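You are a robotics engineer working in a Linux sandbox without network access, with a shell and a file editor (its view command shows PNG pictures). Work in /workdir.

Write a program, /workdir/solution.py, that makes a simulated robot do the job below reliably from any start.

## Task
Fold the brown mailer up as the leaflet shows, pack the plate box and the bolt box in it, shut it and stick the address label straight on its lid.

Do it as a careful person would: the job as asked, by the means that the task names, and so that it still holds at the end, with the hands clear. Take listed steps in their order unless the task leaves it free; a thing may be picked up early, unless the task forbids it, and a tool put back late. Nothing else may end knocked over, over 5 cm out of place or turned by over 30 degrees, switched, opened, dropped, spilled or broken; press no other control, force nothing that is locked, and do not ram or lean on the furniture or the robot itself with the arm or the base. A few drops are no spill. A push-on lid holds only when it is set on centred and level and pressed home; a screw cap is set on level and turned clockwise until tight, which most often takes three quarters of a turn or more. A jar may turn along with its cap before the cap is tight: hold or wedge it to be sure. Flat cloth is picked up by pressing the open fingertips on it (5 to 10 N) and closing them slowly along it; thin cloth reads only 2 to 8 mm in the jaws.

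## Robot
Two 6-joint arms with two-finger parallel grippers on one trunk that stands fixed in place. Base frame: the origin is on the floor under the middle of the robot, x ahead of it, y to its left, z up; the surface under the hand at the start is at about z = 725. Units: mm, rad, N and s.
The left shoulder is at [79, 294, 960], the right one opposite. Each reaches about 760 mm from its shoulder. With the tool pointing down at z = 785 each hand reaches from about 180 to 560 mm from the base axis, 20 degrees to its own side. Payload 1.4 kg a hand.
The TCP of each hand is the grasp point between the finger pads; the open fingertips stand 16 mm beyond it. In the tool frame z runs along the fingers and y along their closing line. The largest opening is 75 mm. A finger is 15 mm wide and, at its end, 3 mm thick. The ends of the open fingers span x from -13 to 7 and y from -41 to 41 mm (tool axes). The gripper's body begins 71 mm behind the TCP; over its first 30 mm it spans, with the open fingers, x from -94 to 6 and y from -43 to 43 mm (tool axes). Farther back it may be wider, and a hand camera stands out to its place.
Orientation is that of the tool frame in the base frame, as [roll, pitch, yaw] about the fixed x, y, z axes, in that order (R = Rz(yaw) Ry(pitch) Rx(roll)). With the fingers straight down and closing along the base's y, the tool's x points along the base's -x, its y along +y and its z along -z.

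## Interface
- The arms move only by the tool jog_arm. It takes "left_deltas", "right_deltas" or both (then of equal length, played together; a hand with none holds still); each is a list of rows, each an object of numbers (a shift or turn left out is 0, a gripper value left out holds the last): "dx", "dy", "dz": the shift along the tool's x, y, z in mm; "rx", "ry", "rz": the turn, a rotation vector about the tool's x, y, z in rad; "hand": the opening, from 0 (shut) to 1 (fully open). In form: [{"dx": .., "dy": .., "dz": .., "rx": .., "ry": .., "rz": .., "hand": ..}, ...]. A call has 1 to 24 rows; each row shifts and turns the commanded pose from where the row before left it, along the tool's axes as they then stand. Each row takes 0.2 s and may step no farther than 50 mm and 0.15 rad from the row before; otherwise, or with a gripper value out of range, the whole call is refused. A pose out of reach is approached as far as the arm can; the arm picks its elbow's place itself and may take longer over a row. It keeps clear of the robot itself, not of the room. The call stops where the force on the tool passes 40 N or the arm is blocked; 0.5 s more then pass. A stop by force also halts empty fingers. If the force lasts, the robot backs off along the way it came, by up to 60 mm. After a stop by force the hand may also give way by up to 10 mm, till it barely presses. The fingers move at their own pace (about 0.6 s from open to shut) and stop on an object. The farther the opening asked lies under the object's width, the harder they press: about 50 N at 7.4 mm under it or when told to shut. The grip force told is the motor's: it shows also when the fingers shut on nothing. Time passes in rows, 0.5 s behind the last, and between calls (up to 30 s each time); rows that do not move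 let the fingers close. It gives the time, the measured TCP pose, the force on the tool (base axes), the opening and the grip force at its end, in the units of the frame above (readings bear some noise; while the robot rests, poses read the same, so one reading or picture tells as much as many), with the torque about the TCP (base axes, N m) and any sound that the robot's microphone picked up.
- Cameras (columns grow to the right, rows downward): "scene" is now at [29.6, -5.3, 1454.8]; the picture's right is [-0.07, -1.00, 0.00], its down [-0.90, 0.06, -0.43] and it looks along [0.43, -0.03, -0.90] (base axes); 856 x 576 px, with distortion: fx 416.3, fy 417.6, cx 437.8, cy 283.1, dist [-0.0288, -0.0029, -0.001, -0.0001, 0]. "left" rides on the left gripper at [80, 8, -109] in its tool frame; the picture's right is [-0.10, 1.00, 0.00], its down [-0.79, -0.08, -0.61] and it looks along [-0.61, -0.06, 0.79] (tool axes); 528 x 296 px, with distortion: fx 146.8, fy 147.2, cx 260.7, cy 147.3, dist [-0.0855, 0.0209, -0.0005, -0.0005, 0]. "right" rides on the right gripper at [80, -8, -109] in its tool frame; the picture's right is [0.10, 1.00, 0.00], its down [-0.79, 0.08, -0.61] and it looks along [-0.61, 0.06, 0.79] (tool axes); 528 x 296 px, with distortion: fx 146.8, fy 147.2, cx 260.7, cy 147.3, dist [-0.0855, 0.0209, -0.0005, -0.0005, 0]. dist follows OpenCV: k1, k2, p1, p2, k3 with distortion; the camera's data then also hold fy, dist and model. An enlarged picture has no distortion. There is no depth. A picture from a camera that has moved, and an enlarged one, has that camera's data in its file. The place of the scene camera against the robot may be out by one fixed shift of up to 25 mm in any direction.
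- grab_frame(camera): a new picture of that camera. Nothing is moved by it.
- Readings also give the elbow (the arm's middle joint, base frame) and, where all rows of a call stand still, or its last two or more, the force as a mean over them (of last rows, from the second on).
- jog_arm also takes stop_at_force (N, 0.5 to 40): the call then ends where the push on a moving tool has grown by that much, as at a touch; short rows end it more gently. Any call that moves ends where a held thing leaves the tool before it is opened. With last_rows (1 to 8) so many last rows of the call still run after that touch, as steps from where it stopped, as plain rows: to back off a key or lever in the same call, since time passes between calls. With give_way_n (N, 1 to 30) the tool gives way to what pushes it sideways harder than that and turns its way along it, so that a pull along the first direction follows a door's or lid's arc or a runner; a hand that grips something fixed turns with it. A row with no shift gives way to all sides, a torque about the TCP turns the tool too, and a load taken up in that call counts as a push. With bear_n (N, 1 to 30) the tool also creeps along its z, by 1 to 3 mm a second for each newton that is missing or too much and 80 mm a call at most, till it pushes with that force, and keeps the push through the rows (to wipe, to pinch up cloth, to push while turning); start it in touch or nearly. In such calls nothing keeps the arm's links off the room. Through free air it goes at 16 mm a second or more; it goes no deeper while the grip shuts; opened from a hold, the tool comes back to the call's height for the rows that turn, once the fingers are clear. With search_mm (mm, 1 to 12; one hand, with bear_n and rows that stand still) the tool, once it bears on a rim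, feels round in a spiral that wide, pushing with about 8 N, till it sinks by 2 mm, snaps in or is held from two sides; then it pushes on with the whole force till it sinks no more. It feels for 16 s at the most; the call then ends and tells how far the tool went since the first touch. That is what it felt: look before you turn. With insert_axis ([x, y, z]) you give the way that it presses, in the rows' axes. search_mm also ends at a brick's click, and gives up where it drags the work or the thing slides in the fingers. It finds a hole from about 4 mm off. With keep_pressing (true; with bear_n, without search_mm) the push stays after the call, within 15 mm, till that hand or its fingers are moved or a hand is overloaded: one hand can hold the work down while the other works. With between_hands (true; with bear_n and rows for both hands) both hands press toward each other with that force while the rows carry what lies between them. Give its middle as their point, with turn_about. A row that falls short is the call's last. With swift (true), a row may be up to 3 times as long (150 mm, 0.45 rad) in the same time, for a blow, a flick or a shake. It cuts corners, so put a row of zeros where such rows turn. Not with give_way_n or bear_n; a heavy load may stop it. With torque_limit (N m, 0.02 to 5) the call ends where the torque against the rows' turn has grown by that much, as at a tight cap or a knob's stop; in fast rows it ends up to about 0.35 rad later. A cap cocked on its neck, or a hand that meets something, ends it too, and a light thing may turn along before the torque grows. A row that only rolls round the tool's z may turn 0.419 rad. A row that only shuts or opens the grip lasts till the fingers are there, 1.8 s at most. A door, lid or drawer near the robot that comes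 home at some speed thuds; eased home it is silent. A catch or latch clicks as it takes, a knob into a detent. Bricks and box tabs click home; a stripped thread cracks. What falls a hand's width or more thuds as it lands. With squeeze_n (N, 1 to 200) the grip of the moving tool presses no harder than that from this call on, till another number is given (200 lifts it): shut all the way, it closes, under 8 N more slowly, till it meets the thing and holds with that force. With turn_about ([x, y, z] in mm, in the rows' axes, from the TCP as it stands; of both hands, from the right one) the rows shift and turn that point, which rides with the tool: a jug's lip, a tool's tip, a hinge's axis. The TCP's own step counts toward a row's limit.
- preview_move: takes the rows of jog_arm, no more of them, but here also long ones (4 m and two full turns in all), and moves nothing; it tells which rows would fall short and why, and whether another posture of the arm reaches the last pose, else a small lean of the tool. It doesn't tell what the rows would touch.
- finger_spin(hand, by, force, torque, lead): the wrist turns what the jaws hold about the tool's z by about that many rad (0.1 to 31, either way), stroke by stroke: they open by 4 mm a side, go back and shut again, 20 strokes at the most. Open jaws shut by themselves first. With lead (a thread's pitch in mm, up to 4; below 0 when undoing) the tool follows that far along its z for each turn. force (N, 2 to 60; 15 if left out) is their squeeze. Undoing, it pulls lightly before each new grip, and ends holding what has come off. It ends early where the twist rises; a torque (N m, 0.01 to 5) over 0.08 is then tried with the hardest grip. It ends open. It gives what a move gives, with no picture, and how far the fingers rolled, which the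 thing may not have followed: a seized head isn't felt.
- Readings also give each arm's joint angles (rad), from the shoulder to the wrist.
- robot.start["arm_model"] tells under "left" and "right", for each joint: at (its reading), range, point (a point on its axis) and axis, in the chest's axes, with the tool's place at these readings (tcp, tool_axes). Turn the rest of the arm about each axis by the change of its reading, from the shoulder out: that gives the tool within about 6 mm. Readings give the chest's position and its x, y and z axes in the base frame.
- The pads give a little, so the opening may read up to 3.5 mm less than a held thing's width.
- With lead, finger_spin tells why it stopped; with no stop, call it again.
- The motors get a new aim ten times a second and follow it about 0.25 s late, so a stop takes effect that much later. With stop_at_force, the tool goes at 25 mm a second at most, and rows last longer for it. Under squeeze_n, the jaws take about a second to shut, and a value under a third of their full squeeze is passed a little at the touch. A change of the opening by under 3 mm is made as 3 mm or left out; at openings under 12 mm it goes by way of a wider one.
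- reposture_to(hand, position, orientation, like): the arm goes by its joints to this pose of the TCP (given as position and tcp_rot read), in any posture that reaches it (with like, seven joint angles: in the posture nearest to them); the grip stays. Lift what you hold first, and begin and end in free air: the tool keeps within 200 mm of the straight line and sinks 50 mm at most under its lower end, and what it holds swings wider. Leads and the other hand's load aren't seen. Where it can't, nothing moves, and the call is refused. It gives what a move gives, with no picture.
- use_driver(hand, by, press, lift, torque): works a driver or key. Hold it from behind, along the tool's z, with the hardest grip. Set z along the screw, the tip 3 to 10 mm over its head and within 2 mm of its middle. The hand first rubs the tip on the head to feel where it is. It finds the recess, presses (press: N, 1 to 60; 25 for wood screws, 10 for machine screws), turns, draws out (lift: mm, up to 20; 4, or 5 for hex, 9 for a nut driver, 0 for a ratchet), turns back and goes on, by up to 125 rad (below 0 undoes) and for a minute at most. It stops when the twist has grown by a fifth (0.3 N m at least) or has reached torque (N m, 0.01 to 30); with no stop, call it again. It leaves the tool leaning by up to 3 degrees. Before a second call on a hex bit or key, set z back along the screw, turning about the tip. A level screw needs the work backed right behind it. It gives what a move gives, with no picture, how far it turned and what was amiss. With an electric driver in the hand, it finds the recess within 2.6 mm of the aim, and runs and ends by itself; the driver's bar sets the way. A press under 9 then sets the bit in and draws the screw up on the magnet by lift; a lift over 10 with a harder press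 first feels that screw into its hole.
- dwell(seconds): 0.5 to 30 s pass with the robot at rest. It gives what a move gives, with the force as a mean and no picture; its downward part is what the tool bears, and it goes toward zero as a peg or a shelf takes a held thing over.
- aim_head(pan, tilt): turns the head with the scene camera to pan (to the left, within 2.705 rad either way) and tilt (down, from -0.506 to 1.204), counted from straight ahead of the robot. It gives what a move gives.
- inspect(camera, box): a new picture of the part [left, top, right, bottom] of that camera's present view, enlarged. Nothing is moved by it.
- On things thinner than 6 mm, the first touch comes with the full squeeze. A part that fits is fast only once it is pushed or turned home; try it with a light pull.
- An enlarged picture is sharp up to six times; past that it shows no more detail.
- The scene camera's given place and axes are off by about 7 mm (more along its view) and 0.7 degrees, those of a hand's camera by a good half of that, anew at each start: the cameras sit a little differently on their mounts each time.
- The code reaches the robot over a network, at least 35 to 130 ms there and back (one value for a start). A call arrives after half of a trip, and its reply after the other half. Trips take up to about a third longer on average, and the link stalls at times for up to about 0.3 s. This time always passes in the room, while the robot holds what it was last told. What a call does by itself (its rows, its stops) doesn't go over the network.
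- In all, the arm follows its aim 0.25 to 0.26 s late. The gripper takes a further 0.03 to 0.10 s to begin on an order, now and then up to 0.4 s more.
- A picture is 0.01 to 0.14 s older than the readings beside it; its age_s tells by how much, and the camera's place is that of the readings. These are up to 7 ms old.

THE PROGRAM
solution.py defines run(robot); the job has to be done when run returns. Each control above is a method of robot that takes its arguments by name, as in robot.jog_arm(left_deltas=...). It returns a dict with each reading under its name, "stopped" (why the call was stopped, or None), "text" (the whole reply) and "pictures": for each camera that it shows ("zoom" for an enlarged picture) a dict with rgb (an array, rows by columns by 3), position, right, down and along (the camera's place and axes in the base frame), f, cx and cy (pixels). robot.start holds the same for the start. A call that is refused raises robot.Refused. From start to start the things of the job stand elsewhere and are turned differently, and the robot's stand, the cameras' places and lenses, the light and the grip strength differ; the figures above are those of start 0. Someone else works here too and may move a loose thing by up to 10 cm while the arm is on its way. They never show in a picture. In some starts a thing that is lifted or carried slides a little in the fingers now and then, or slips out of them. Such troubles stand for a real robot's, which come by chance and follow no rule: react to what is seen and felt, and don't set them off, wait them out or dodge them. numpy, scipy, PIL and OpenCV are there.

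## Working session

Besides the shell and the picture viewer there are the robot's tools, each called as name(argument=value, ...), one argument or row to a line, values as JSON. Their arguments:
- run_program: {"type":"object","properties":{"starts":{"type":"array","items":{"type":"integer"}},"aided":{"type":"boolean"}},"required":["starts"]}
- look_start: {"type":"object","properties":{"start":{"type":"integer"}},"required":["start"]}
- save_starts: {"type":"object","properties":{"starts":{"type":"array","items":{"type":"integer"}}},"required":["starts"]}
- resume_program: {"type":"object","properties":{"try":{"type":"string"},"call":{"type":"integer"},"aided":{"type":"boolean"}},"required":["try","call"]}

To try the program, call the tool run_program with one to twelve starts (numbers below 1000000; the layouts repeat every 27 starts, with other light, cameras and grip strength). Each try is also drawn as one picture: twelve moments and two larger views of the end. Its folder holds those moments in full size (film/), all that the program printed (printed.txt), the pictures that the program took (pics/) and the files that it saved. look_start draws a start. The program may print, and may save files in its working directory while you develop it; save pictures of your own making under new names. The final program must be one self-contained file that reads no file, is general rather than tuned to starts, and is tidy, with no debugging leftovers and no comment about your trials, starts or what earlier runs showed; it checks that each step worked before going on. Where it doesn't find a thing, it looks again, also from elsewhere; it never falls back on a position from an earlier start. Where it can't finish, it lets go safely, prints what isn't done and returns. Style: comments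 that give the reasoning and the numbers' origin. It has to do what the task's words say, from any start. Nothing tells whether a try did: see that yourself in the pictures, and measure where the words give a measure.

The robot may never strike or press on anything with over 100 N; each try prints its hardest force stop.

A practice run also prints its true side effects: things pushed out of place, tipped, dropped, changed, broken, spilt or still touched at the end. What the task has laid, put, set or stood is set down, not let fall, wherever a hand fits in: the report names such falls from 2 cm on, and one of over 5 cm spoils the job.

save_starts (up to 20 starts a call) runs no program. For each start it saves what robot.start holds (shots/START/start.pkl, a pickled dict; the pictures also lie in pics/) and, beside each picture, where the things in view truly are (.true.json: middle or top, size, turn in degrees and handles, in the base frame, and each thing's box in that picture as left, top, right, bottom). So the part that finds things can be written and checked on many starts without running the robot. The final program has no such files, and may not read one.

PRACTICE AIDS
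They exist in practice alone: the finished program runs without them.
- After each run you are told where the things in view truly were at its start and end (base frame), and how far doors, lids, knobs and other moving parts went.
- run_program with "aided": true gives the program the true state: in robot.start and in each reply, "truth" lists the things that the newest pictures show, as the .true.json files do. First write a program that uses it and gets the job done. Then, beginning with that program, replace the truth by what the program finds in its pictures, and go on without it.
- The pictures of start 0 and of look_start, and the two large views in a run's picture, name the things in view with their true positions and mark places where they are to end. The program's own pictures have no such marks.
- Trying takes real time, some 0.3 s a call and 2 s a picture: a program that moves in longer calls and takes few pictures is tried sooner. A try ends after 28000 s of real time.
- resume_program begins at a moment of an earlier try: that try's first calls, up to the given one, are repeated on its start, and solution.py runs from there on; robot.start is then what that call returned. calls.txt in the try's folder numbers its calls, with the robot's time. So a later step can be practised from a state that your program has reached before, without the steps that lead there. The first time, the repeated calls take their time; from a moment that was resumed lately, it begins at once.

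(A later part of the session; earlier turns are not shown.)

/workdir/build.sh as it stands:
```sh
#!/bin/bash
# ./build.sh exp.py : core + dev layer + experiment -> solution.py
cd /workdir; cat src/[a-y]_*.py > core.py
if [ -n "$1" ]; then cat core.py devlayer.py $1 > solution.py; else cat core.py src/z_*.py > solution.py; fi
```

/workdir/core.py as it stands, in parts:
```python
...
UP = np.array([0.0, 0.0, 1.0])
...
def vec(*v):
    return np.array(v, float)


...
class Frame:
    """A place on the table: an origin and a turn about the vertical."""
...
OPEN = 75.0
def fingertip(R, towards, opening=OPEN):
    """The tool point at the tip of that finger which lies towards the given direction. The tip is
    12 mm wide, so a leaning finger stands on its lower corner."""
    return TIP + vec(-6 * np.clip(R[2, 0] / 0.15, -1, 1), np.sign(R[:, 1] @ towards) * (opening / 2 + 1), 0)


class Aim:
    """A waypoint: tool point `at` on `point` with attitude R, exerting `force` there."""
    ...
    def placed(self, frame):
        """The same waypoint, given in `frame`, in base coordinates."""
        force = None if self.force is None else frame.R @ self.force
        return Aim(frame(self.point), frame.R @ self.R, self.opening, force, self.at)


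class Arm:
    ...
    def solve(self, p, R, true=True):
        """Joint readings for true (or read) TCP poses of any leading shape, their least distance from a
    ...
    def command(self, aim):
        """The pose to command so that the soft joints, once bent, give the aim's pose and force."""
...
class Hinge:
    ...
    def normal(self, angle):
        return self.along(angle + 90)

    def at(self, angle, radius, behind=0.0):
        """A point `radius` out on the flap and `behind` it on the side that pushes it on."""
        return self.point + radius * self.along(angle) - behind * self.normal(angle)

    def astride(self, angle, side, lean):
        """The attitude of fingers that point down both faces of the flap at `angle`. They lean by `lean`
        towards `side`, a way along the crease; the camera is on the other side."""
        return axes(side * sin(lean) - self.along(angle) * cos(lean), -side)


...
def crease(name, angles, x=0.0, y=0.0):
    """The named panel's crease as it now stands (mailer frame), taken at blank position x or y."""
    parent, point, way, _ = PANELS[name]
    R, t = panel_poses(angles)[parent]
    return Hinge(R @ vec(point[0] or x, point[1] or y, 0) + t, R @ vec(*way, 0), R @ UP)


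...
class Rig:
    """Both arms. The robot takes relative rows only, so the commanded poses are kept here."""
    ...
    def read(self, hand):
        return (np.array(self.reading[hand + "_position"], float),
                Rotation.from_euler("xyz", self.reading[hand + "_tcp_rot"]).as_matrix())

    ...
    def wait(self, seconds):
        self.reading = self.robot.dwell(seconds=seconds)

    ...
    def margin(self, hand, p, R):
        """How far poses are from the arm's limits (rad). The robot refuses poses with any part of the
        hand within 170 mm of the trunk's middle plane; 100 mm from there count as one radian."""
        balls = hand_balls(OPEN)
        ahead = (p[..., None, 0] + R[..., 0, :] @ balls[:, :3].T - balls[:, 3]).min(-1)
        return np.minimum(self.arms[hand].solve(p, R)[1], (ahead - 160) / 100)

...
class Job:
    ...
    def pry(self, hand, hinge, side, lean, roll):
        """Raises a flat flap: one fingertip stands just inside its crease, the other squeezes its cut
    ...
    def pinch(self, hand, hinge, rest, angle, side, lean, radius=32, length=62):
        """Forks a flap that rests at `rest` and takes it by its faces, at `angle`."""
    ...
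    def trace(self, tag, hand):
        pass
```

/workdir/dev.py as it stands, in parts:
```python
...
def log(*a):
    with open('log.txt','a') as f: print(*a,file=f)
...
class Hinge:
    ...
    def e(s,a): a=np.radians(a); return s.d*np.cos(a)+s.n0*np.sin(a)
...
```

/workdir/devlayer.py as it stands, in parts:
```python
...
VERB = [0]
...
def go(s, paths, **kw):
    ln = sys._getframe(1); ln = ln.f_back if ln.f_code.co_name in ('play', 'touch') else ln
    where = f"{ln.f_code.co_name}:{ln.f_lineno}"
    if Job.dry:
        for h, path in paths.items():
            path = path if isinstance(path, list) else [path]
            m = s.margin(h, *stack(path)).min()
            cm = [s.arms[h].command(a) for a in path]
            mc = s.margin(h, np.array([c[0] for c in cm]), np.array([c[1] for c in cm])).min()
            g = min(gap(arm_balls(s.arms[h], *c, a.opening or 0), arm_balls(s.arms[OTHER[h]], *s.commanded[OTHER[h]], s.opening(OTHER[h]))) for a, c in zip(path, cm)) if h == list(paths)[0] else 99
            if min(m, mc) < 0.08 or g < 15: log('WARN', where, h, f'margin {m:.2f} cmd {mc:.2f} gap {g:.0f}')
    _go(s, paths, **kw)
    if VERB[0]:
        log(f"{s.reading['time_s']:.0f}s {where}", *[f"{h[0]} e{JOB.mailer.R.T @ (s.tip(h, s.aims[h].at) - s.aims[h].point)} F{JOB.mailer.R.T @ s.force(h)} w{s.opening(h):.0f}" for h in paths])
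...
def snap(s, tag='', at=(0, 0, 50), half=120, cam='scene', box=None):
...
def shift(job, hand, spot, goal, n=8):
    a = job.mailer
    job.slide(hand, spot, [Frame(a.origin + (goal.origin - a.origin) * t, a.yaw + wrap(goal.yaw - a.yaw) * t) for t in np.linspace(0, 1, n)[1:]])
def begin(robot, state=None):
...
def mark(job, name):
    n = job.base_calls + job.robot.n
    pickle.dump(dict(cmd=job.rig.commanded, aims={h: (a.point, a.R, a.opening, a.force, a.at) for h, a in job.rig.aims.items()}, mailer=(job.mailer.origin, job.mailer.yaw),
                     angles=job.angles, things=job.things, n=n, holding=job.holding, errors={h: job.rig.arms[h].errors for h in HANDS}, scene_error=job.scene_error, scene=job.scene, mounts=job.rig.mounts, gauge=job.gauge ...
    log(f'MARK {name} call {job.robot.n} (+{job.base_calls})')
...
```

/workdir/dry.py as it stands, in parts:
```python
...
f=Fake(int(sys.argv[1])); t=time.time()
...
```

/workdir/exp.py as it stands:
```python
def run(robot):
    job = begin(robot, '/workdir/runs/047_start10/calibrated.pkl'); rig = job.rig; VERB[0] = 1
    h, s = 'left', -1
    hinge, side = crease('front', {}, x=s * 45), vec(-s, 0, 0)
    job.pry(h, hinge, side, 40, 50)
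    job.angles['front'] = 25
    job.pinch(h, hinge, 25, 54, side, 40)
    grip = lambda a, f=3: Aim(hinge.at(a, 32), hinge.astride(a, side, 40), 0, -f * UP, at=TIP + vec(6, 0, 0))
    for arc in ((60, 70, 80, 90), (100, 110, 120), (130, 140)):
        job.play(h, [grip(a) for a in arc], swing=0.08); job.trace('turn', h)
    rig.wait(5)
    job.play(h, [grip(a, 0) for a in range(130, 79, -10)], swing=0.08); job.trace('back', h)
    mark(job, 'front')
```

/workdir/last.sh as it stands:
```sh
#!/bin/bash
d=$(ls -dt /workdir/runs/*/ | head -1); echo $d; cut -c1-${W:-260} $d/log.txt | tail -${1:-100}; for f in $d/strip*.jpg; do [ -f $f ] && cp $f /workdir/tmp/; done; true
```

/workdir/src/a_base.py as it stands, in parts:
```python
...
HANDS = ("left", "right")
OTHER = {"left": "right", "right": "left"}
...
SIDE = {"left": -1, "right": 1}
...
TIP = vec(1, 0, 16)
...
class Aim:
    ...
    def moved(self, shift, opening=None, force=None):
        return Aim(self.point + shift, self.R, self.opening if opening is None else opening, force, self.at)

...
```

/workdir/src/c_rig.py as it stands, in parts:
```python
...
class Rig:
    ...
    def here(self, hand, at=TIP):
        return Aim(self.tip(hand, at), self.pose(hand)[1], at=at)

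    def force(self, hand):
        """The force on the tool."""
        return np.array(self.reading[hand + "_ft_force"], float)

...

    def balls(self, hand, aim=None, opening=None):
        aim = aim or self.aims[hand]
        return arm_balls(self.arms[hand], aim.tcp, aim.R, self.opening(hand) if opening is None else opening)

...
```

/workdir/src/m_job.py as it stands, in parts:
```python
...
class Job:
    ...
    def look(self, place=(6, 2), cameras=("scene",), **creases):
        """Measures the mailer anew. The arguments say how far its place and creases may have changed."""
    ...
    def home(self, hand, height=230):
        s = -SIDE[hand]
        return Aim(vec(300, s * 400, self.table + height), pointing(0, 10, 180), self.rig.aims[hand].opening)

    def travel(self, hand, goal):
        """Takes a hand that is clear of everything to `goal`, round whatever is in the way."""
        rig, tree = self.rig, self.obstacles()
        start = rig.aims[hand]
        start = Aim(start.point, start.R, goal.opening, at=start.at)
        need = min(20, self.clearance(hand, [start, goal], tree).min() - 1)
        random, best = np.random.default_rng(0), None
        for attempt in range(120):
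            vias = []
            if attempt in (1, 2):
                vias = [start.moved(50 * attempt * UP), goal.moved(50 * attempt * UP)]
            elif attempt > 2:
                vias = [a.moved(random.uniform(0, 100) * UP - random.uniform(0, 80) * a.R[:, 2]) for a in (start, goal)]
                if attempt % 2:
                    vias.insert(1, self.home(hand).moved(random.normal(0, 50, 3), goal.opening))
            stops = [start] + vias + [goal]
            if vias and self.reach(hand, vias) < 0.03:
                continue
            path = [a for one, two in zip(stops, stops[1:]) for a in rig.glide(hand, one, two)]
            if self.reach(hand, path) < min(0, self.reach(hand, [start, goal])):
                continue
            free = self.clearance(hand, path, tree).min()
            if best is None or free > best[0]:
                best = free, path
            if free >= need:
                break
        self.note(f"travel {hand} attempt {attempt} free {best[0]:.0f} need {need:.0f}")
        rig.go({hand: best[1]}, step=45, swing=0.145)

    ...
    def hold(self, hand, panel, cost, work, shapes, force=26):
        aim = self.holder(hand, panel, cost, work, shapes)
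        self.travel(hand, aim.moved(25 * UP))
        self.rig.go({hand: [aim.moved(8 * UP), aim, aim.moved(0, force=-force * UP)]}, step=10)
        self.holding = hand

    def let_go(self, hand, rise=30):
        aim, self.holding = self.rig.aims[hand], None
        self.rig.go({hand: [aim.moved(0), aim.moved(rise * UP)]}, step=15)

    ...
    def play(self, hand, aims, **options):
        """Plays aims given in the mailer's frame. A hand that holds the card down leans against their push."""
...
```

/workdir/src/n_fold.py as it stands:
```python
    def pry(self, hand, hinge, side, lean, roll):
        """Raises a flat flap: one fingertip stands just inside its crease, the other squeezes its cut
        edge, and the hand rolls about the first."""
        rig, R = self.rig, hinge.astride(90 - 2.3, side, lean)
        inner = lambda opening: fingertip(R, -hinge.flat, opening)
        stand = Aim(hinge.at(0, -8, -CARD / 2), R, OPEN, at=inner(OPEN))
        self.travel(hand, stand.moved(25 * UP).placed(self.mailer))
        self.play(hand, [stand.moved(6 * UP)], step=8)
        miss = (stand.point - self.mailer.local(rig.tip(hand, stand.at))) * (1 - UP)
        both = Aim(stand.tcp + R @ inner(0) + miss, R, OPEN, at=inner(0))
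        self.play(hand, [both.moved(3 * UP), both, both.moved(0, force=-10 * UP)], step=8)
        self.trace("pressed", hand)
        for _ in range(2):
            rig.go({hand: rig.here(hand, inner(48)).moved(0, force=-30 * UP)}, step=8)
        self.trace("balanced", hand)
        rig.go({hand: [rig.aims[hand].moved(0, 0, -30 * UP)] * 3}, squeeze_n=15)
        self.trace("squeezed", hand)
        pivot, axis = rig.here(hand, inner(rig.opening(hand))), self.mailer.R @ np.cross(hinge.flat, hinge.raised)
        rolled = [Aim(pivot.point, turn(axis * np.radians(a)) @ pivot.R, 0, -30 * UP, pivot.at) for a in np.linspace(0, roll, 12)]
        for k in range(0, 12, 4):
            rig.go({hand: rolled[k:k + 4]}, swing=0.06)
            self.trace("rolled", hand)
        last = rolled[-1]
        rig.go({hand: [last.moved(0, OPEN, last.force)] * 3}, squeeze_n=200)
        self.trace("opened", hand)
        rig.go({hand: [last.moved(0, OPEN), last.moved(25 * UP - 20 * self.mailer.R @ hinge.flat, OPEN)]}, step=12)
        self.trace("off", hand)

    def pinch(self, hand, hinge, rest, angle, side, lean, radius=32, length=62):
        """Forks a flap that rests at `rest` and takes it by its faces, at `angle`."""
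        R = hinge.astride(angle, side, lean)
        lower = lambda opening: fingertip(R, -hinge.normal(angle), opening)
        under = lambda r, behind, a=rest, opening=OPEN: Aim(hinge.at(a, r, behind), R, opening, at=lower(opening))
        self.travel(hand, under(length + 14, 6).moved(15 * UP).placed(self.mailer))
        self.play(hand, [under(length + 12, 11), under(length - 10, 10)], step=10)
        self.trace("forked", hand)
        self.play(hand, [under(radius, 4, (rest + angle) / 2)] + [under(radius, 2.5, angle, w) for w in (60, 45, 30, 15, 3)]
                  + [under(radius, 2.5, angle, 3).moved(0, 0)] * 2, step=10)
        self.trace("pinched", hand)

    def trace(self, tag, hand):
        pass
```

```bash
cd /workdir; cat >> devlayer.py <<'E'
if Job.dry:
    _pose = Rig.pose
    Rig.pose = lambda s, h: (s.aims[h].tcp, s.aims[h].R) if hasattr(s, 'aims') else _pose(s, h)
E
./build.sh exp.py; python3 dry.py 10 'WARN|travel'
```

```text
   travel left attempt 0 free 26 need 20
3s travel:883 l e[0. 0. 0.] F[-1.  1.  0.] w75
WARN pry:978 left margin 0.54 cmd -0.17 gap 427
WARN pry:978 left margin 0.54 cmd -0.17 gap 427
WARN pry:980 left margin 0.54 cmd -0.17 gap 427
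WARN pry:985 left margin 0.54 cmd 0.01 gap 426
   travel left attempt 119 free -24 need -1
WARN travel:883 left margin -0.17 cmd -0.19 gap 332
26s travel:883 l e[-0. -0.  0.] F[-1.  1.  0.] w75
WARN pinch:999 left margin -0.17 cmd -0.19 gap 341
WARN pinch:1001 left margin 0.05 cmd 0.03 gap 356
dry ok 18 calls 45 s; cpu 0.2
```

```bash
cd /workdir; cat > t4.py <<'E'
import pickle, numpy as np
exec(open('core.py').read())
class Rb: start=pickle.load(open('shots/10/start.pkl','rb'))
rig=Rig(Rb); h='left'; s=-1
np.set_printoptions(precision=2,suppress=True,linewidth=200)
def lim(h,p,R):
    arm=rig.arms[h]; q,m,_=arm.solve(p,R); d=np.minimum(q-arm.range[:,0],arm.range[:,1]-q); mm=rig.margin(h,p,R)
    return '%5.2f%s'%(mm,'B' if mm<m-1e-6 else ('E' if m<d.min()-1e-6 else str(d.argmin()+1)))
print(rig.arms[h].range)
hinge, side = crease('front', {}, x=s * 45), vec(-s, 0, 0)
for cx in (380,410,440):
  F=Frame(vec(cx,20,725),-90)
  for lean in (0,20,30,40):
    out=[]
    for roll in (0,15,30,40,50):
        R=hinge.astride(90+roll,side,lean); a=Aim(hinge.at(0,-8,-1.5),R,0,-25*UP,fingertip(R,-hinge.flat,69)).placed(F)
        out.append(lim(h,a.tcp,a.R)+'/'+lim(h,*rig.arms[h].command(a)))
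    fk=[]
    for ang in (45,55,65):
        R=hinge.astride(ang,side,lean); a=Aim(hinge.at(25,74,11),R,OPEN,None,fingertip(R,-hinge.normal(ang))).placed(F); fk.append(lim(h,a.tcp,a.R))
    R=hinge.astride(145,side,lean); a=Aim(hinge.at(145,35),R,0,-3*UP).placed(F)
    print(cx,lean,*out,'| fork',*fk,'| 145',lim(h,*rig.arms[h].command(a)))
E
python3 t4.py
```

```text
[[-2.58  3.02]
 [-1.54  2.06]
 [ 0.03  3.05]
 [-1.54  1.54]
 [ 0.03  3.11]
 [-2.06  2.06]]
380 0  0.70B/ 0.37B  0.694/ 0.78B  0.334/ 0.614  0.064/ 0.434 -0.304/ 0.06E | fork -0.55B -0.27B  0.04B | 145 -1.21E
380 20  0.70B/ 0.14B  0.91B/ 0.59B  0.634/ 0.804  0.354/ 0.634  0.044/ 0.424 | fork -0.60B -0.30B  0.02B | 145 -0.434
380 30  0.703/ 0.01B  0.91B/ 0.48B  0.794/ 0.904  0.504/ 0.734  0.204/ 0.534 | fork -0.56B -0.27B  0.04B | 145 -0.164
380 40  0.583/-0.08B  0.825/ 0.39B  0.695/ 0.87B  0.635/ 0.844  0.364/ 0.644 | fork -0.48B -0.21B  0.08B | 145  0.044
410 0  0.954/ 0.63B  0.614/ 0.754  0.224/ 0.504 -0.114/ 0.274 -0.55E/-0.55E | fork -0.25B  0.03B  0.34B | 145 -1.87E
410 20  0.943/ 0.39B  0.934/ 0.87B  0.524/ 0.704  0.224/ 0.504 -0.154/ 0.244 | fork -0.30B -0.00B  0.32B | 145 -1.05E
410 30  0.813/ 0.27B  0.965/ 0.76B  0.674/ 0.804  0.374/ 0.614  0.044/ 0.384 | fork -0.26B  0.03B  0.34B | 145 -0.59E
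410 40  0.703/ 0.19B  0.815/ 0.67B  0.705/ 0.914  0.534/ 0.724  0.214/ 0.514 | fork -0.18B  0.09B  0.333 | 145 -0.234
440 0  0.894/ 0.89B  0.524/ 0.674  0.084/ 0.364 -0.394/-0.36E -1.18E/-1.17E | fork  0.05B  0.33B  0.64B | 145 -2.57E
440 20  1.063/ 0.64B  0.844/ 0.854  0.404/ 0.584  0.064/ 0.354 -0.434/-0.42E | fork  0.00B  0.30B  0.62B | 145 -1.77E
440 30  0.943/ 0.53B  0.965/ 0.954  0.554/ 0.694  0.234/ 0.484 -0.194/ 0.08E | fork  0.04B  0.33B  0.533 | 145 -1.30E
440 40  0.833/ 0.45B  0.815/ 0.95B  0.705/ 0.804  0.394/ 0.604  0.034/ 0.344 | fork  0.12B  0.313  0.433 | 145 -0.80E
```

```bash
cd /workdir; cat > exp.py <<'E'
def run(robot):
    job = begin(robot, '/workdir/runs/047_start10/calibrated.pkl'); rig = job.rig
    h, s = 'left', -1
    shift(job, h, (-30, 0), Frame(vec(418, 20, 725), -90)); job.travel(h, job.home(h)); job.look(place=(12, 4)); mark(job, 'placed'); VERB[0] = 1
    hinge, side = crease('front', {}, x=s * 45), vec(-s, 0, 0)
    job.pry(h, hinge, side, 35, 46)
    job.angles['front'] = 25
    job.pinch(h, hinge, 25, 57, side, 40)
    grip = lambda a, f=3: Aim(hinge.at(a, 32), hinge.astride(a, side, 45), 0, -f * UP, at=TIP + vec(6, 0, 0))
    job.play(h, [grip(a) for a in (60, 70, 80, 90)], swing=0.08); job.trace('turn', h)
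    job.mailer = Frame(vec(372, 20, 725), -90)
    for arc in ((90, 100, 110, 120), (130, 140)):
        job.play(h, [grip(a) for a in arc], swing=0.08, step=12); job.trace('turn', h)
    rig.wait(5)
    job.play(h, [grip(a, 0) for a in range(130, 79, -10)], swing=0.08); job.trace('back', h)
    mark(job, 'front')
E
./build.sh exp.py; python3 dry.py 10 'WARN|travel .*attempt'
```

```text
   travel left attempt 0 free 24 need 20
   travel left attempt 0 free 54 need 20
   travel left attempt 0 free 25 need 20
   travel left attempt 1 free 22 need 1
dry ok 24 calls 61 s; cpu 0.2
```

resume_program(
  try="047_start10",
  call=63,
  aided=true,
)

```text
start 10: the program ran to its end; ended at 183 s after 42 calls; force stops 0; side effects: none; picture: runs/048_start10/film.png
truly, at the start (base frame, mm): brown mailer middle [394.0, 21.0, 726.0], turned -90.0 degrees; plate box middle [336.0, 366.0, 735.0], turned -179.0 degrees; brown mailer inside top [398.0, 21.0, 728.0], turned -90.0 degrees; bolt box middle [536.0, 351.0, 734.0], turned 176.0 degrees; address label middle [570.0, -256.0, 800.0], turned -124.0 degrees; brown mailer left inner wall middle [394.0, 230.0, 726.0], turned to 0.0 degrees (shut 90.0, open 0.0); brown mailer left wall top middle [394.0, 196.0, 726.0], turned to 0.0 degrees (shut 90.0, open 0.0); brown mailer left outer wall middle [394.0, 161.0, 726.0], turned to 0.0 degrees (shut 90.0, open 0.0); brown mailer right front ear middle [302.0, -111.0, 726.0], turned to -0.0 degrees (shut 90.0, open 0.0); brown mailer front wall middle [301.0, 21.0, 726.0], turned to 0.0 degrees (shut 90.0, open 0.0); brown mailer left front ear middle [302.0, 153.0, 726.0], turned to -0.0 degrees (shut 90.0, open 0.0); brown mailer left back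 ear middle [486.0, 153.0, 726.0], turned to 0.0 degrees (shut 90.0, open 0.0); brown mailer right outer wall middle [394.0, -119.0, 726.0], turned to 0.0 degrees (shut 90.0, open 0.0); brown mailer right wall top middle [393.0, -154.0, 726.0], turned to 0.0 degrees (shut 90.0, open 0.0); brown mailer right inner wall middle [393.0, -188.0, 726.0], turned to 0.0 degrees (shut 90.0, open 0.0); brown mailer right back ear middle [485.0, -112.0, 726.0], turned to 0.0 degrees (shut 90.0, open 0.0)
truly, at the end (base frame, mm): brown mailer middle [465.0, 12.0, 727.0], turned -92.0 degrees; plate box middle [336.0, 366.0, 735.0], turned -179.0 degrees; brown mailer inside top [469.0, 12.0, 728.0], turned -92.0 degrees; bolt box middle [536.0, 351.0, 734.0], turned 176.0 degrees; address label middle [570.0, -256.0, 800.0], turned -124.0 degrees; brown mailer front wall middle [374.0, 15.0, 734.0], turned to 14.6 degrees (shut 90.0, open 0.0); brown mailer left front ear middle [379.0, 147.0, 734.0], turned to 0.0 degrees (shut 90.0, open 0.0); brown mailer left outer wall middle [470.0, 152.0, 727.0], turned to 0.0 degrees (shut 90.0, open 0.0); brown mailer right front ear middle [371.0, -118.0, 734.0], turned to 0.0 degrees (shut 90.0, open 0.0); brown mailer left wall top middle [471.0, 187.0, 727.0], turned to 0.0 degrees (shut 90.0, open 0.0); brown mailer left inner wall middle [472.0, 221.0, 727.0], turned to 0.0 degrees (shut 90.0, open 0.0); brown mailer right outer wall middle [461.0, -128.0, 727.0], turned to 0.0 degrees (shut 90.0, open 0.0); brown mailer back wall middle [558.0, 9.0, 727.0], turned to -0.1 degrees (shut 90.0, open 0.0); brown mailer left back ear middle [561.0, 142.0, 727.0], turned to 0.0 degrees (shut 90.0, open 0.0); brown mailer right wall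 top middle [460.0, -163.0, 727.0], turned to 0.0 degrees (shut 90.0, open 0.0); brown mailer right inner wall middle [459.0, -197.0, 727.0], turned to 0.0 degrees (shut 90.0, open 0.0)
truly, parts that move: brown mailer left inner wall turns from 90 (shut) to 0 (open) degrees: 0 at the start, 0 to 0 on the way, 0 at the end; brown mailer left wall top turns from 90 (shut) to 0 (open) degrees: 0 at the start, 0 to 0 on the way, 0 at the end; brown mailer left outer wall turns from 90 (shut) to 0 (open) degrees: 0 at the start, 0 to 0 on the way, 0 at the end; brown mailer right front ear turns from 90 (shut) to 0 (open) degrees: -0 at the start, -0 to -0 on the way, 0 at the end; brown mailer front wall turns from 90 (shut) to 0 (open) degrees: 0 at the start, 0 to 45.3 on the way, 14.6 at the end; brown mailer left front ear turns from 90 (shut) to 0 (open) degrees: -0 at the start, -0 to -0 on the way, 0 at the end; brown mailer left back ear turns from 90 (shut) to 0 (open) degrees: 0 at the start, 0 to 0 on the way, 0 at the end; brown mailer right outer wall turns from 90 (shut) to 0 (open) degrees: 0 at the start, 0 to 0 on the way, 0 at the end
```

```bash
cd /workdir; W=200 ./last.sh
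```

```text
/workdir/runs/048_start10/
   travel left attempt 0 free 24 need 20
   travel left attempt 0 free 54 need 20
   look share 0.92 moved [-0. -6.] 0.9
      true | err [-5.  6.] 0.9 at [417.0, 14.0, 726.0]
MARK placed call 7 (+63)
   travel left attempt 0 free 26 need 20
129s travel:883 l e[-2.  4.  5.] F[0. 0. 1.] w75
130s pry:972 l e[-2.  2.  3.] F[ 0.  0. -0.] w75
133s pry:975 l e[-6. -3. -1.] F[ 0. -0. 10.] w75
SNAP 1 133s pressed: | [417.0, 14.0, 727.0] yaw -90 tilt 0
    w 74.7 grip 0.0 T [-0.01, 0.18, -0.06] z [ 32.   2. -47.]
136s pry:978 l e[ -4. -10.  -9.] F[ 3.  2. 23.] w74
137s pry:978 l e[ 0. -0. -1.] F[-1.  2. 28.] w74
SNAP 2 137s balanced: | [417.0, 14.0, 727.0] yaw -90 tilt 0
    w 74.5 grip 0.1 T [-0.02, -0.06, -0.25] z [ 31.  -0. -48.]
143s pry:980 l e[-0.  0. -1.] F[ 2.  1. 27.] w66
SNAP 3 143s squeezed: | [415.0, 15.0, 727.0] yaw -90 tilt 0
    w 66.3 grip 13.6 T [-0.04, -0.45, -0.04] z [ 31.  -0. -48.]
145s pry:985 l e[-3.  3.  0.] F[ 0. -4. 31.] w66
SNAP 4 145s rolled: front=12 | [415.0, 15.0, 726.0] yaw -90 tilt 0
    w 65.8 grip 11.1 T [0.03, -1.18, 0.2] z [ 29.  -9. -48.]
147s pry:985 l e[-1.  8.  1.] F[-1. -2. 32.] w65
SNAP 5 147s rolled: front=31 | [415.0, 15.0, 726.0] yaw -90 tilt 0
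    w 64.8 grip 13.4 T [0.1, -0.86, 0.08] z [ 30. -22. -43.]
149s pry:985 l e[ 2. 10.  2.] F[-0.  0. 32.] w59
SNAP 6 149s rolled: front=45 | [416.0, 15.0, 727.0] yaw -90 tilt 0
    w 58.9 grip 9.8 T [0.14, -0.5, 0.03] z [ 31. -33. -35.]
151s pry:988 l e[1. 5. 6.] F[ 0. -1. 35.] w73
SNAP 7 151s opened: front=18 | [416.0, 15.0, 727.0] yaw -90 tilt 0
    w 72.8 grip 0.0 T [0.09, -0.48, -0.01] z [ 31. -34. -34.]
154s pry:990 l e[ 2. -1.  2.] F[ 1. -1.  1.] w75
SNAP 8 154s off: front=18 | [417.0, 15.0, 727.0] yaw -90 tilt 0
    w 75.0 grip 0.1 T [-0.04, 0.0, -0.01] z [ 31. -35. -33.]
   travel left attempt 1 free 22 need 9
161s travel:883 l e[1. 1. 3.] F[-1.  1.  2.] w75
162s pinch:999 l e[-0. -3.  1.] F[-1. -0.  1.] w75
SNAP 9 162s forked: front=18 | [421.0, 15.0, 727.0] yaw -90 tilt 0
    w 75.0 grip 0.1 T [-0.03, 0.03, -0.01] z [ 37.  24. -37.]
166s pinch:1001 l e[-0.  0.  2.] F[0. 0. 0.] w0
SNAP 10 166s pinched: front=18 | [454.0, 13.0, 727.0] yaw -92 tilt 0
    w 0.0 grip 44.0 T [-0.01, 0.02, -0.01] z [ 37.  24. -37.]
168s run:1145 l e[-9. -9. -8.] F[ 0. -3.  2.] w0
SNAP 11 168s turn: front=17 | [458.0, 13.0, 727.0] yaw -92 tilt 0
    w 0.0 grip 42.5 T [0.01, 0.0, 0.02] z [ 39.  -1. -42.]
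171s run:1148 l e[-6. -1. -8.] F[-0.  0.  0.] w0
SNAP 12 171s turn: front=17 | [458.0, 13.0, 727.0] yaw -92 tilt 0
    w 0.0 grip 42.4 T [-0.02, -0.03, 0.0] z [ 39. -20. -37.]
173s run:1148 l e[-4. -3. -6.] F[ 0. -2.  2.] w0
SNAP 13 173s turn: front=11 | [465.0, 12.0, 727.0] yaw -92 tilt 0
    w 0.0 grip 42.5 T [0.04, 0.01, 0.0] z [ 39. -31. -27.]
183s run:1150 l e[ 0. -0.  0.] F[-0.  2. -0.] w0
SNAP 14 183s back: front=15 | [465.0, 12.0, 727.0] yaw -92 tilt 0
    w 0.0 grip 42.7 T [0.01, 0.02, -0.04] z [ 40.   7. -40.]
MARK front call 42 (+63)
```

View /workdir/tmp/strip0.jpg

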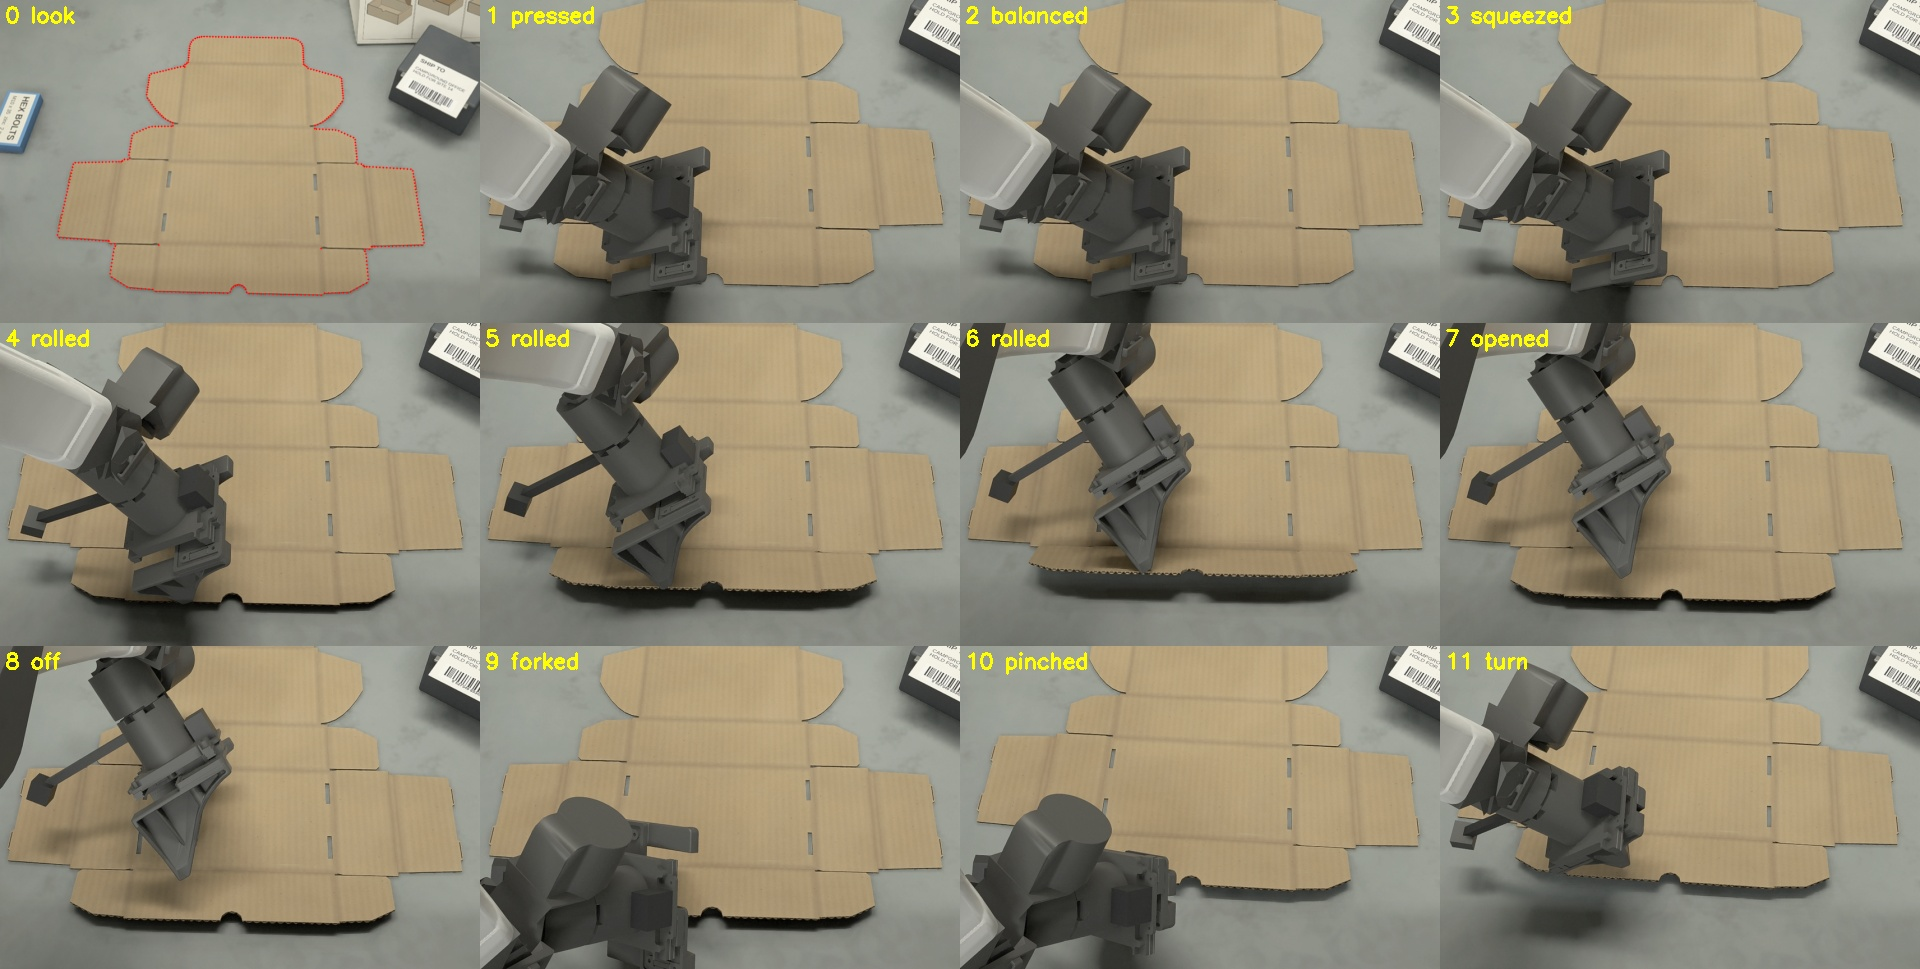

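```bash
cd /workdir; python3 - <<'E'
s=open('src/n_fold.py').read()
i=s.index('    def pinch'); j=s.index('    def trace')
s=s[:i]+'''    def sweep(self, hand, aims, tag, parts=3, **options):
        n = -(-len(aims) // parts)
        for k in range(0, len(aims), n):
            self.play(hand, aims[k:k + n], **options)
            self.trace(tag, hand)

    def fold_front(self, hand, over=148):
        s = SIDE[hand]
        hinge, side = crease("front", {}, x=s * 45), vec(-s, 0, 0)
        self.pry(hand, hinge, side, 35, 46)
        self.angles["front"] = rest = 18

        def finger(point, attack, force=None):
            R = hinge.astride(attack, side, 25)
            return Aim(point, R, 40, force, fingertip(R, hinge.flat, 40))
        entry = [finger(hinge.at(0, r, -z), 58) for r, z in ((76, 30), (74, 6), (56, 6))]
        arc = [finger(hinge.at(a, np.interp(a, (20, 60), (56, 48)), np.interp(a, (20, 60), (12, 2.5))), np.interp(a, (50, 130), (58, 95)),
                      np.interp(a, (20, 50), (2, 6.5)) * hinge.normal(a)) for a in np.linspace(28, over, 15)]
        self.hold(OTHER[hand], (-100, 100, 0, 58), lambda x, y: abs(x + s * 30) + 2 * y, entry + arc[::2], [{"front": a} for a in (90, 120, over)], 28)
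        self.travel(hand, entry[0].placed(self.mailer))
        self.sweep(hand, entry, "entry", 1, step=10)
        self.sweep(hand, arc, "arc", 5, step=10)
        self.rig.wait(8)
        self.trace("held", hand)
        self.play(hand, [a.moved(0) for a in arc[:3:-1]] + [arc[4].moved(vec(0, -10, 50))], step=15)
        self.angles["front"] = 85
        self.let_go(OTHER[hand])

'''+s[j:]
open('src/n_fold.py','w').write(s)
E
sed -i 's/^        self.trace("\(pressed\|balanced\|squeezed\|opened\|off\)", hand)$//' src/n_fold.py
python3 - <<'E'
s=open('/workdir/src/n_fold.py').read()
s=s.replace('''        for k in range(0, 12, 4):
            rig.go({hand: rolled[k:k + 4]}, swing=0.06)
            self.trace("rolled", hand)
''','''        rig.go({hand: rolled}, swing=0.06)
        self.trace("rolled", hand)
''')
import re
i=s.index('    def pry'); j=s.index('    def sweep')
s=s[:i]+re.sub(r'\n\n+','\n',s[i:j]).rstrip()+'\n\n'+s[j:]
open('/workdir/src/n_fold.py','w').write(s)
E
cat > exp.py <<'E'
def run(robot):
    job = begin(robot, '/workdir/runs/048_start10/placed.pkl'); rig = job.rig; VERB[0] = 1
    job.fold_front('left'); VERB[0] = 0
    for h in HANDS: job.travel(h, job.home(h))
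    job.look(front=10)
    mark(job, 'front')
E
./build.sh exp.py; python3 dry.py 10 'WARN|travel .*attempt|holder'; grep -n -i -E "^(69|70|71)" runs/048_start10/calls.txt | cut -c1-150
```

```text
   travel left attempt 0 free 26 need 20
WARN pry:977 left margin 0.70 cmd 0.07 gap 420
WARN pry:977 left margin 0.70 cmd 0.07 gap 420
WARN pry:978 left margin 0.70 cmd 0.07 gap 420
   holder right free -24 at [49. 27.  3.] z [-3.  5. -8.] x [ 4. -7. -6.]
   travel right attempt 0 free -13 need -14
WARN travel:883 right margin 0.34 cmd 0.37 gap 1
WARN hold:930 right margin 1.10 cmd 0.39 gap -4
   travel left attempt 119 free -34 need -17
WARN travel:883 left margin -0.08 cmd -0.10 gap 9
WARN sweep:990 left margin -0.08 cmd -0.10 gap 70
   travel left attempt 0 free 37 need 20
   travel right attempt 0 free 42 need 20
dry ok 22 calls 76 s; cpu 0.7
69:69 125.9 s jog_arm
70:70 126.0 s inspect
71:71 129.2 s jog_arm
```

```bash
cd /workdir; python3 - <<'E'
s=open('/workdir/src/n_fold.py').read()
s=s.replace('''        self.angles["front"] = rest = 18
''','''        self.angles["front"] = 18
        hinge = crease("front", {}, x=s * 70)
''').replace("R = hinge.astride(attack, side, 25)","R = hinge.astride(attack, side, 38)").replace("hinge.at(0, r, -z), 58)","hinge.at(0, r, -z), 60)").replace("(58, 95)","(60, 90)")
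s=s.replace('''        self.travel(hand, entry[0].placed(self.mailer))
''','')
s=s.replace('''        self.hold(OTHER[hand], (-100, 100, 0, 58)''','''        self.travel(hand, entry[0].placed(self.mailer))
        self.hold(OTHER[hand], (-100, 100, 0, 58)''')
open('/workdir/src/n_fold.py','w').write(s)
E
./build.sh exp.py; python3 dry.py 10 'WARN|travel .*attempt|holder'
```

```text
   travel left attempt 0 free 26 need 20
WARN pry:977 left margin 0.70 cmd 0.07 gap 420
WARN pry:977 left margin 0.70 cmd 0.07 gap 420
WARN pry:978 left margin 0.70 cmd 0.07 gap 420
   travel left attempt 119 free -19 need 10
WARN travel:883 left margin 0.02 cmd 0.01 gap 354
   holder right free 18 at [36. 22.  3.] z [  0.   0. -10.] x [ -0. -10.   0.]
   travel right attempt 0 free 24 need 20
WARN sweep:990 left margin 0.02 cmd 0.01 gap 85
   travel left attempt 0 free 37 need 20
   travel right attempt 0 free 53 need 20
dry ok 22 calls 74 s; cpu 0.4
```

```bash
cd /workdir; sed -i 's/if vias and self.reach(hand, vias) < 0.03:/if vias and self.reach(hand, vias) < min(0.03, self.reach(hand, [start, goal]) - 0.01):/' src/m_job.py; ./build.sh exp.py; python3 dry.py 10 'WARN|travel .*attempt|holder'
```

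```text
   travel left attempt 0 free 26 need 20
WARN pry:977 left margin 0.70 cmd 0.07 gap 420
WARN pry:977 left margin 0.70 cmd 0.07 gap 420
WARN pry:978 left margin 0.70 cmd 0.07 gap 420
   travel left attempt 1 free 20 need 10
WARN travel:883 left margin 0.02 cmd 0.01 gap 335
   holder right free 18 at [36. 22.  3.] z [  0.   0. -10.] x [ -0. -10.   0.]
   travel right attempt 0 free 24 need 20
WARN sweep:990 left margin 0.02 cmd 0.01 gap 85
   travel left attempt 0 free 37 need 20
   travel right attempt 0 free 53 need 20
dry ok 23 calls 76 s; cpu 0.5
```

resume_program(
  try="048_start10",
  call=70,
  aided=true,
)

```text
start 10: the program crashed; ended at 162 s after 15 calls; force stops 1, the hardest at 40 N; side effects: none; picture: runs/049_start10/film.png
truly, at the start (base frame, mm): brown mailer middle [394.0, 21.0, 726.0], turned -90.0 degrees; plate box middle [336.0, 366.0, 735.0], turned -179.0 degrees; brown mailer inside top [398.0, 21.0, 728.0], turned -90.0 degrees; bolt box middle [536.0, 351.0, 734.0], turned 176.0 degrees; address label middle [570.0, -256.0, 800.0], turned -124.0 degrees; brown mailer left inner wall middle [394.0, 230.0, 726.0], turned to 0.0 degrees (shut 90.0, open 0.0); brown mailer left wall top middle [394.0, 196.0, 726.0], turned to 0.0 degrees (shut 90.0, open 0.0); brown mailer left outer wall middle [394.0, 161.0, 726.0], turned to 0.0 degrees (shut 90.0, open 0.0); brown mailer right front ear middle [302.0, -111.0, 726.0], turned to -0.0 degrees (shut 90.0, open 0.0); brown mailer front wall middle [301.0, 21.0, 726.0], turned to 0.0 degrees (shut 90.0, open 0.0); brown mailer left front ear middle [302.0, 153.0, 726.0], turned to -0.0 degrees (shut 90.0, open 0.0); brown mailer left back ear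 middle [486.0, 153.0, 726.0], turned to 0.0 degrees (shut 90.0, open 0.0); brown mailer right outer wall middle [394.0, -119.0, 726.0], turned to 0.0 degrees (shut 90.0, open 0.0); brown mailer right wall top middle [393.0, -154.0, 726.0], turned to 0.0 degrees (shut 90.0, open 0.0); brown mailer right inner wall middle [393.0, -188.0, 726.0], turned to 0.0 degrees (shut 90.0, open 0.0); brown mailer right back ear middle [485.0, -112.0, 726.0], turned to 0.0 degrees (shut 90.0, open 0.0)
truly, at the end (base frame, mm): brown mailer middle [417.0, 16.0, 727.0], turned -90.0 degrees; plate box middle [336.0, 366.0, 735.0], turned -179.0 degrees; brown mailer inside top [421.0, 16.0, 728.0], turned -90.0 degrees; bolt box middle [536.0, 351.0, 734.0], turned 176.0 degrees; address label middle [570.0, -256.0, 800.0], turned -124.0 degrees; brown mailer back wall middle [510.0, 16.0, 727.0], turned to -0.0 degrees (shut 90.0, open 0.0); brown mailer left front ear middle [326.0, 148.0, 736.0], turned to 0.0 degrees (shut 90.0, open 0.0); brown mailer front wall middle [325.0, 15.0, 736.0], turned to 17.8 degrees (shut 90.0, open 0.0); brown mailer right outer wall middle [417.0, -124.0, 727.0], turned to 0.1 degrees (shut 90.0, open 0.0); brown mailer right back ear middle [509.0, -116.0, 727.0], turned to 0.0 degrees (shut 90.0, open 0.0); brown mailer right wall top middle [417.0, -159.0, 727.0], turned to -0.0 degrees (shut 90.0, open 0.0); brown mailer right front ear middle [327.0, -117.0, 736.0], turned to 0.0 degrees (shut 90.0, open 0.0); brown mailer left outer wall middle [416.0, 156.0, 727.0], turned to 0.0 degrees (shut 90.0, open 0.0); brown mailer lid middle [601.0, 16.0, 727.0], turned to 0.0 degrees (shut 90.0, open 0.0); brown mailer left wall top middle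 [416.0, 191.0, 727.0], turned to -0.0 degrees (shut 90.0, open 0.0); brown mailer right inner wall middle [417.0, -193.0, 727.0], turned to -0.0 degrees (shut 90.0, open 0.0)
truly, parts that move: brown mailer left inner wall turns from 90 (shut) to 0 (open) degrees: 0 at the start, 0 to 0 on the way, -0 at the end; brown mailer left wall top turns from 90 (shut) to 0 (open) degrees: 0 at the start, 0 to 0 on the way, -0 at the end; brown mailer left outer wall turns from 90 (shut) to 0 (open) degrees: 0 at the start, 0 to 0 on the way, 0 at the end; brown mailer right front ear turns from 90 (shut) to 0 (open) degrees: -0 at the start, -0 to -0 on the way, 0 at the end; brown mailer front wall turns from 90 (shut) to 0 (open) degrees: 0 at the start, 0 to 45.9 on the way, 17.8 at the end; brown mailer left front ear turns from 90 (shut) to 0 (open) degrees: -0 at the start, -0 to -0 on the way, 0 at the end; brown mailer left back ear turns from 90 (shut) to 0 (open) degrees: 0 at the start, 0 to 0 on the way, 0 at the end; brown mailer right outer wall turns from 90 (shut) to 0 (open) degrees: 0 at the start, 0 to 0.1 on the way, 0.1 at the end
Traceback (most recent call last):
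  File "solution.py", line 1149, in run
    job.fold_front('left'); VERB[0] = 0
    ~~~~~~~~~~~~~~^^^^^^^^
  File "solution.py", line 1007, in fold_front
    self.hold(OTHER[hand], (-100, 100, 0, 58), lambda x, y: abs(x + s * 30) + 2 * y, entry + arc[::2], [{"front": a} for a in (90, 120, over)], 28)
    ~~~~~~~~~^^^^^^^^^^^^^^^^^^^^^^^^^^^^^^^^^^^^^^^^^^^^^^^^^^^^^^^^^^^^^^^^^^^^^^^^^^^^^^^^^^^^^^^^^^^^^^^^^^^^^^^^^^^^^^^^^^^^^^^^^^^^^^^^^^^^^^
  File "solution.py", line 930, in hold
    self.rig.go({hand: [aim.moved(8 * UP), aim, aim.moved(0, force=-force * UP)]}, step=10)
    ~~~~~~~~~~~^^^^^^^^^^^^^^^^^^^^^^^^^^^^^^^^^^^^^^^^^^^^^^^^^^^^^^^^^^^^^^^^^^^^^^^^^^^^
  File "solution.py", line 1062, in go
    _go(s, paths, **kw)
    ~~~^^^^^^^^^^^^^^^^
  File "solution.py", line 403, in go
    raise Blocked(self.reading["stopped"] or "a pose is out of reach")
<run_path>.Blocked: stopped in row 5 (right hand): the force on the tool passed its limit at 40 N (the readings are from after the stop); the commanded pose is now the measured one
```

```bash
cd /workdir; W=200 ./last.sh | grep -v "^    w"
```

```text
/workdir/runs/049_start10/
   travel left attempt 0 free 26 need 20
129s travel:883 l e[-1.  4.  5.] F[-0.  1.  1.] w75
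130s pry:972 l e[-1.  2.  4.] F[0. 1. 2.] w75
133s pry:975 l e[-6. -3. -1.] F[ 0.  1. 10.] w75
136s pry:977 l e[ -5. -10.  -9.] F[ 2.  0. 24.] w74
137s pry:977 l e[ 1. -1. -1.] F[ 0.  1. 29.] w74
143s pry:978 l e[-0.  1. -0.] F[ 2.  2. 27.] w67
146s pry:981 l e[ 2. 10.  2.] F[-0. -1. 33.] w59
SNAP 0 146s rolled: front=46 | [416.0, 15.0, 727.0] yaw -90 tilt 0
148s pry:984 l e[2. 5. 6.] F[-0.  1. 33.] w73
151s pry:985 l e[ 0. -1.  1.] F[-0. -2.  1.] w75
   travel left attempt 1 free 20 need 19
157s travel:883 l e[ 1. -0.  3.] F[ 1. -0.  2.] w40
   holder right free 18 at [36. 22.  3.] z [  0.   0. -10.] x [ -0. -10.   0.]
   travel right attempt 0 free 24 need 20
161s travel:883 r e[ 2. -3.  2.] F[ 3. -3.  1.] w75
162s stops so far: 1, the hardest at 40 N stopped in row 5 (right hand): the force on the tool passed its limit at 40 N (the readings are from after the stop); the commanded pose is now the measured o
```

```bash
cd /workdir; python3 - <<'E'
s=open('/workdir/src/m_job.py').read()
s=s.replace('''        self.rig.go({hand: [aim.moved(8 * UP), aim, aim.moved(0, force=-force * UP)]}, step=10)
        self.holding = hand
''','''        self.rig.press(hand, aim, force)
        self.holding = hand
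''')
open('/workdir/src/m_job.py','w').write(s)
s=open('/workdir/src/c_rig.py').read()
s=s.replace('''    def balls(self, hand''','''    def press(self, hand, aim, force):
        """Stands the hand on `aim` with a downward force. The arm is stiff that way, so the full force is
        fed forward from the pose read in a light touch, not from the pose aimed at."""
        self.go({hand: [aim.moved(6 * UP), aim, aim.moved(0, force=-9 * UP)]}, step=8)
        self.go({hand: self.here(hand, aim.at).moved(0, aim.opening, -force * UP)}, step=6)

    def balls(self, hand''')
open('/workdir/src/c_rig.py','w').write(s)
E
cat >> devlayer.py <<'E'
def guarded(f):
    def run(robot):
        if Job.dry: return f(robot)
        try: f(robot)
        except Exception as e:
            import traceback
            log('CRASH', repr(e)[:200], *[f'{t.name}:{t.lineno}' for t in traceback.extract_tb(e.__traceback__)][1:])
            try: JOB.snap('crash')
            except Exception: pass
    return run
E
sed -i 's/^def run(robot):/@guarded\ndef run(robot):/' exp.py; sed -i "s/ln.f_code.co_name in ('play', 'touch')/ln.f_code.co_name in ('play', 'touch', 'press')/" devlayer.py; ./build.sh exp.py; python3 dry.py 10 'holder'
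```

```text
   holder right free 18 at [36. 22.  3.] z [  0.   0. -10.] x [ -0. -10.   0.]
dry ok 24 calls 78 s; cpu 0.3
```

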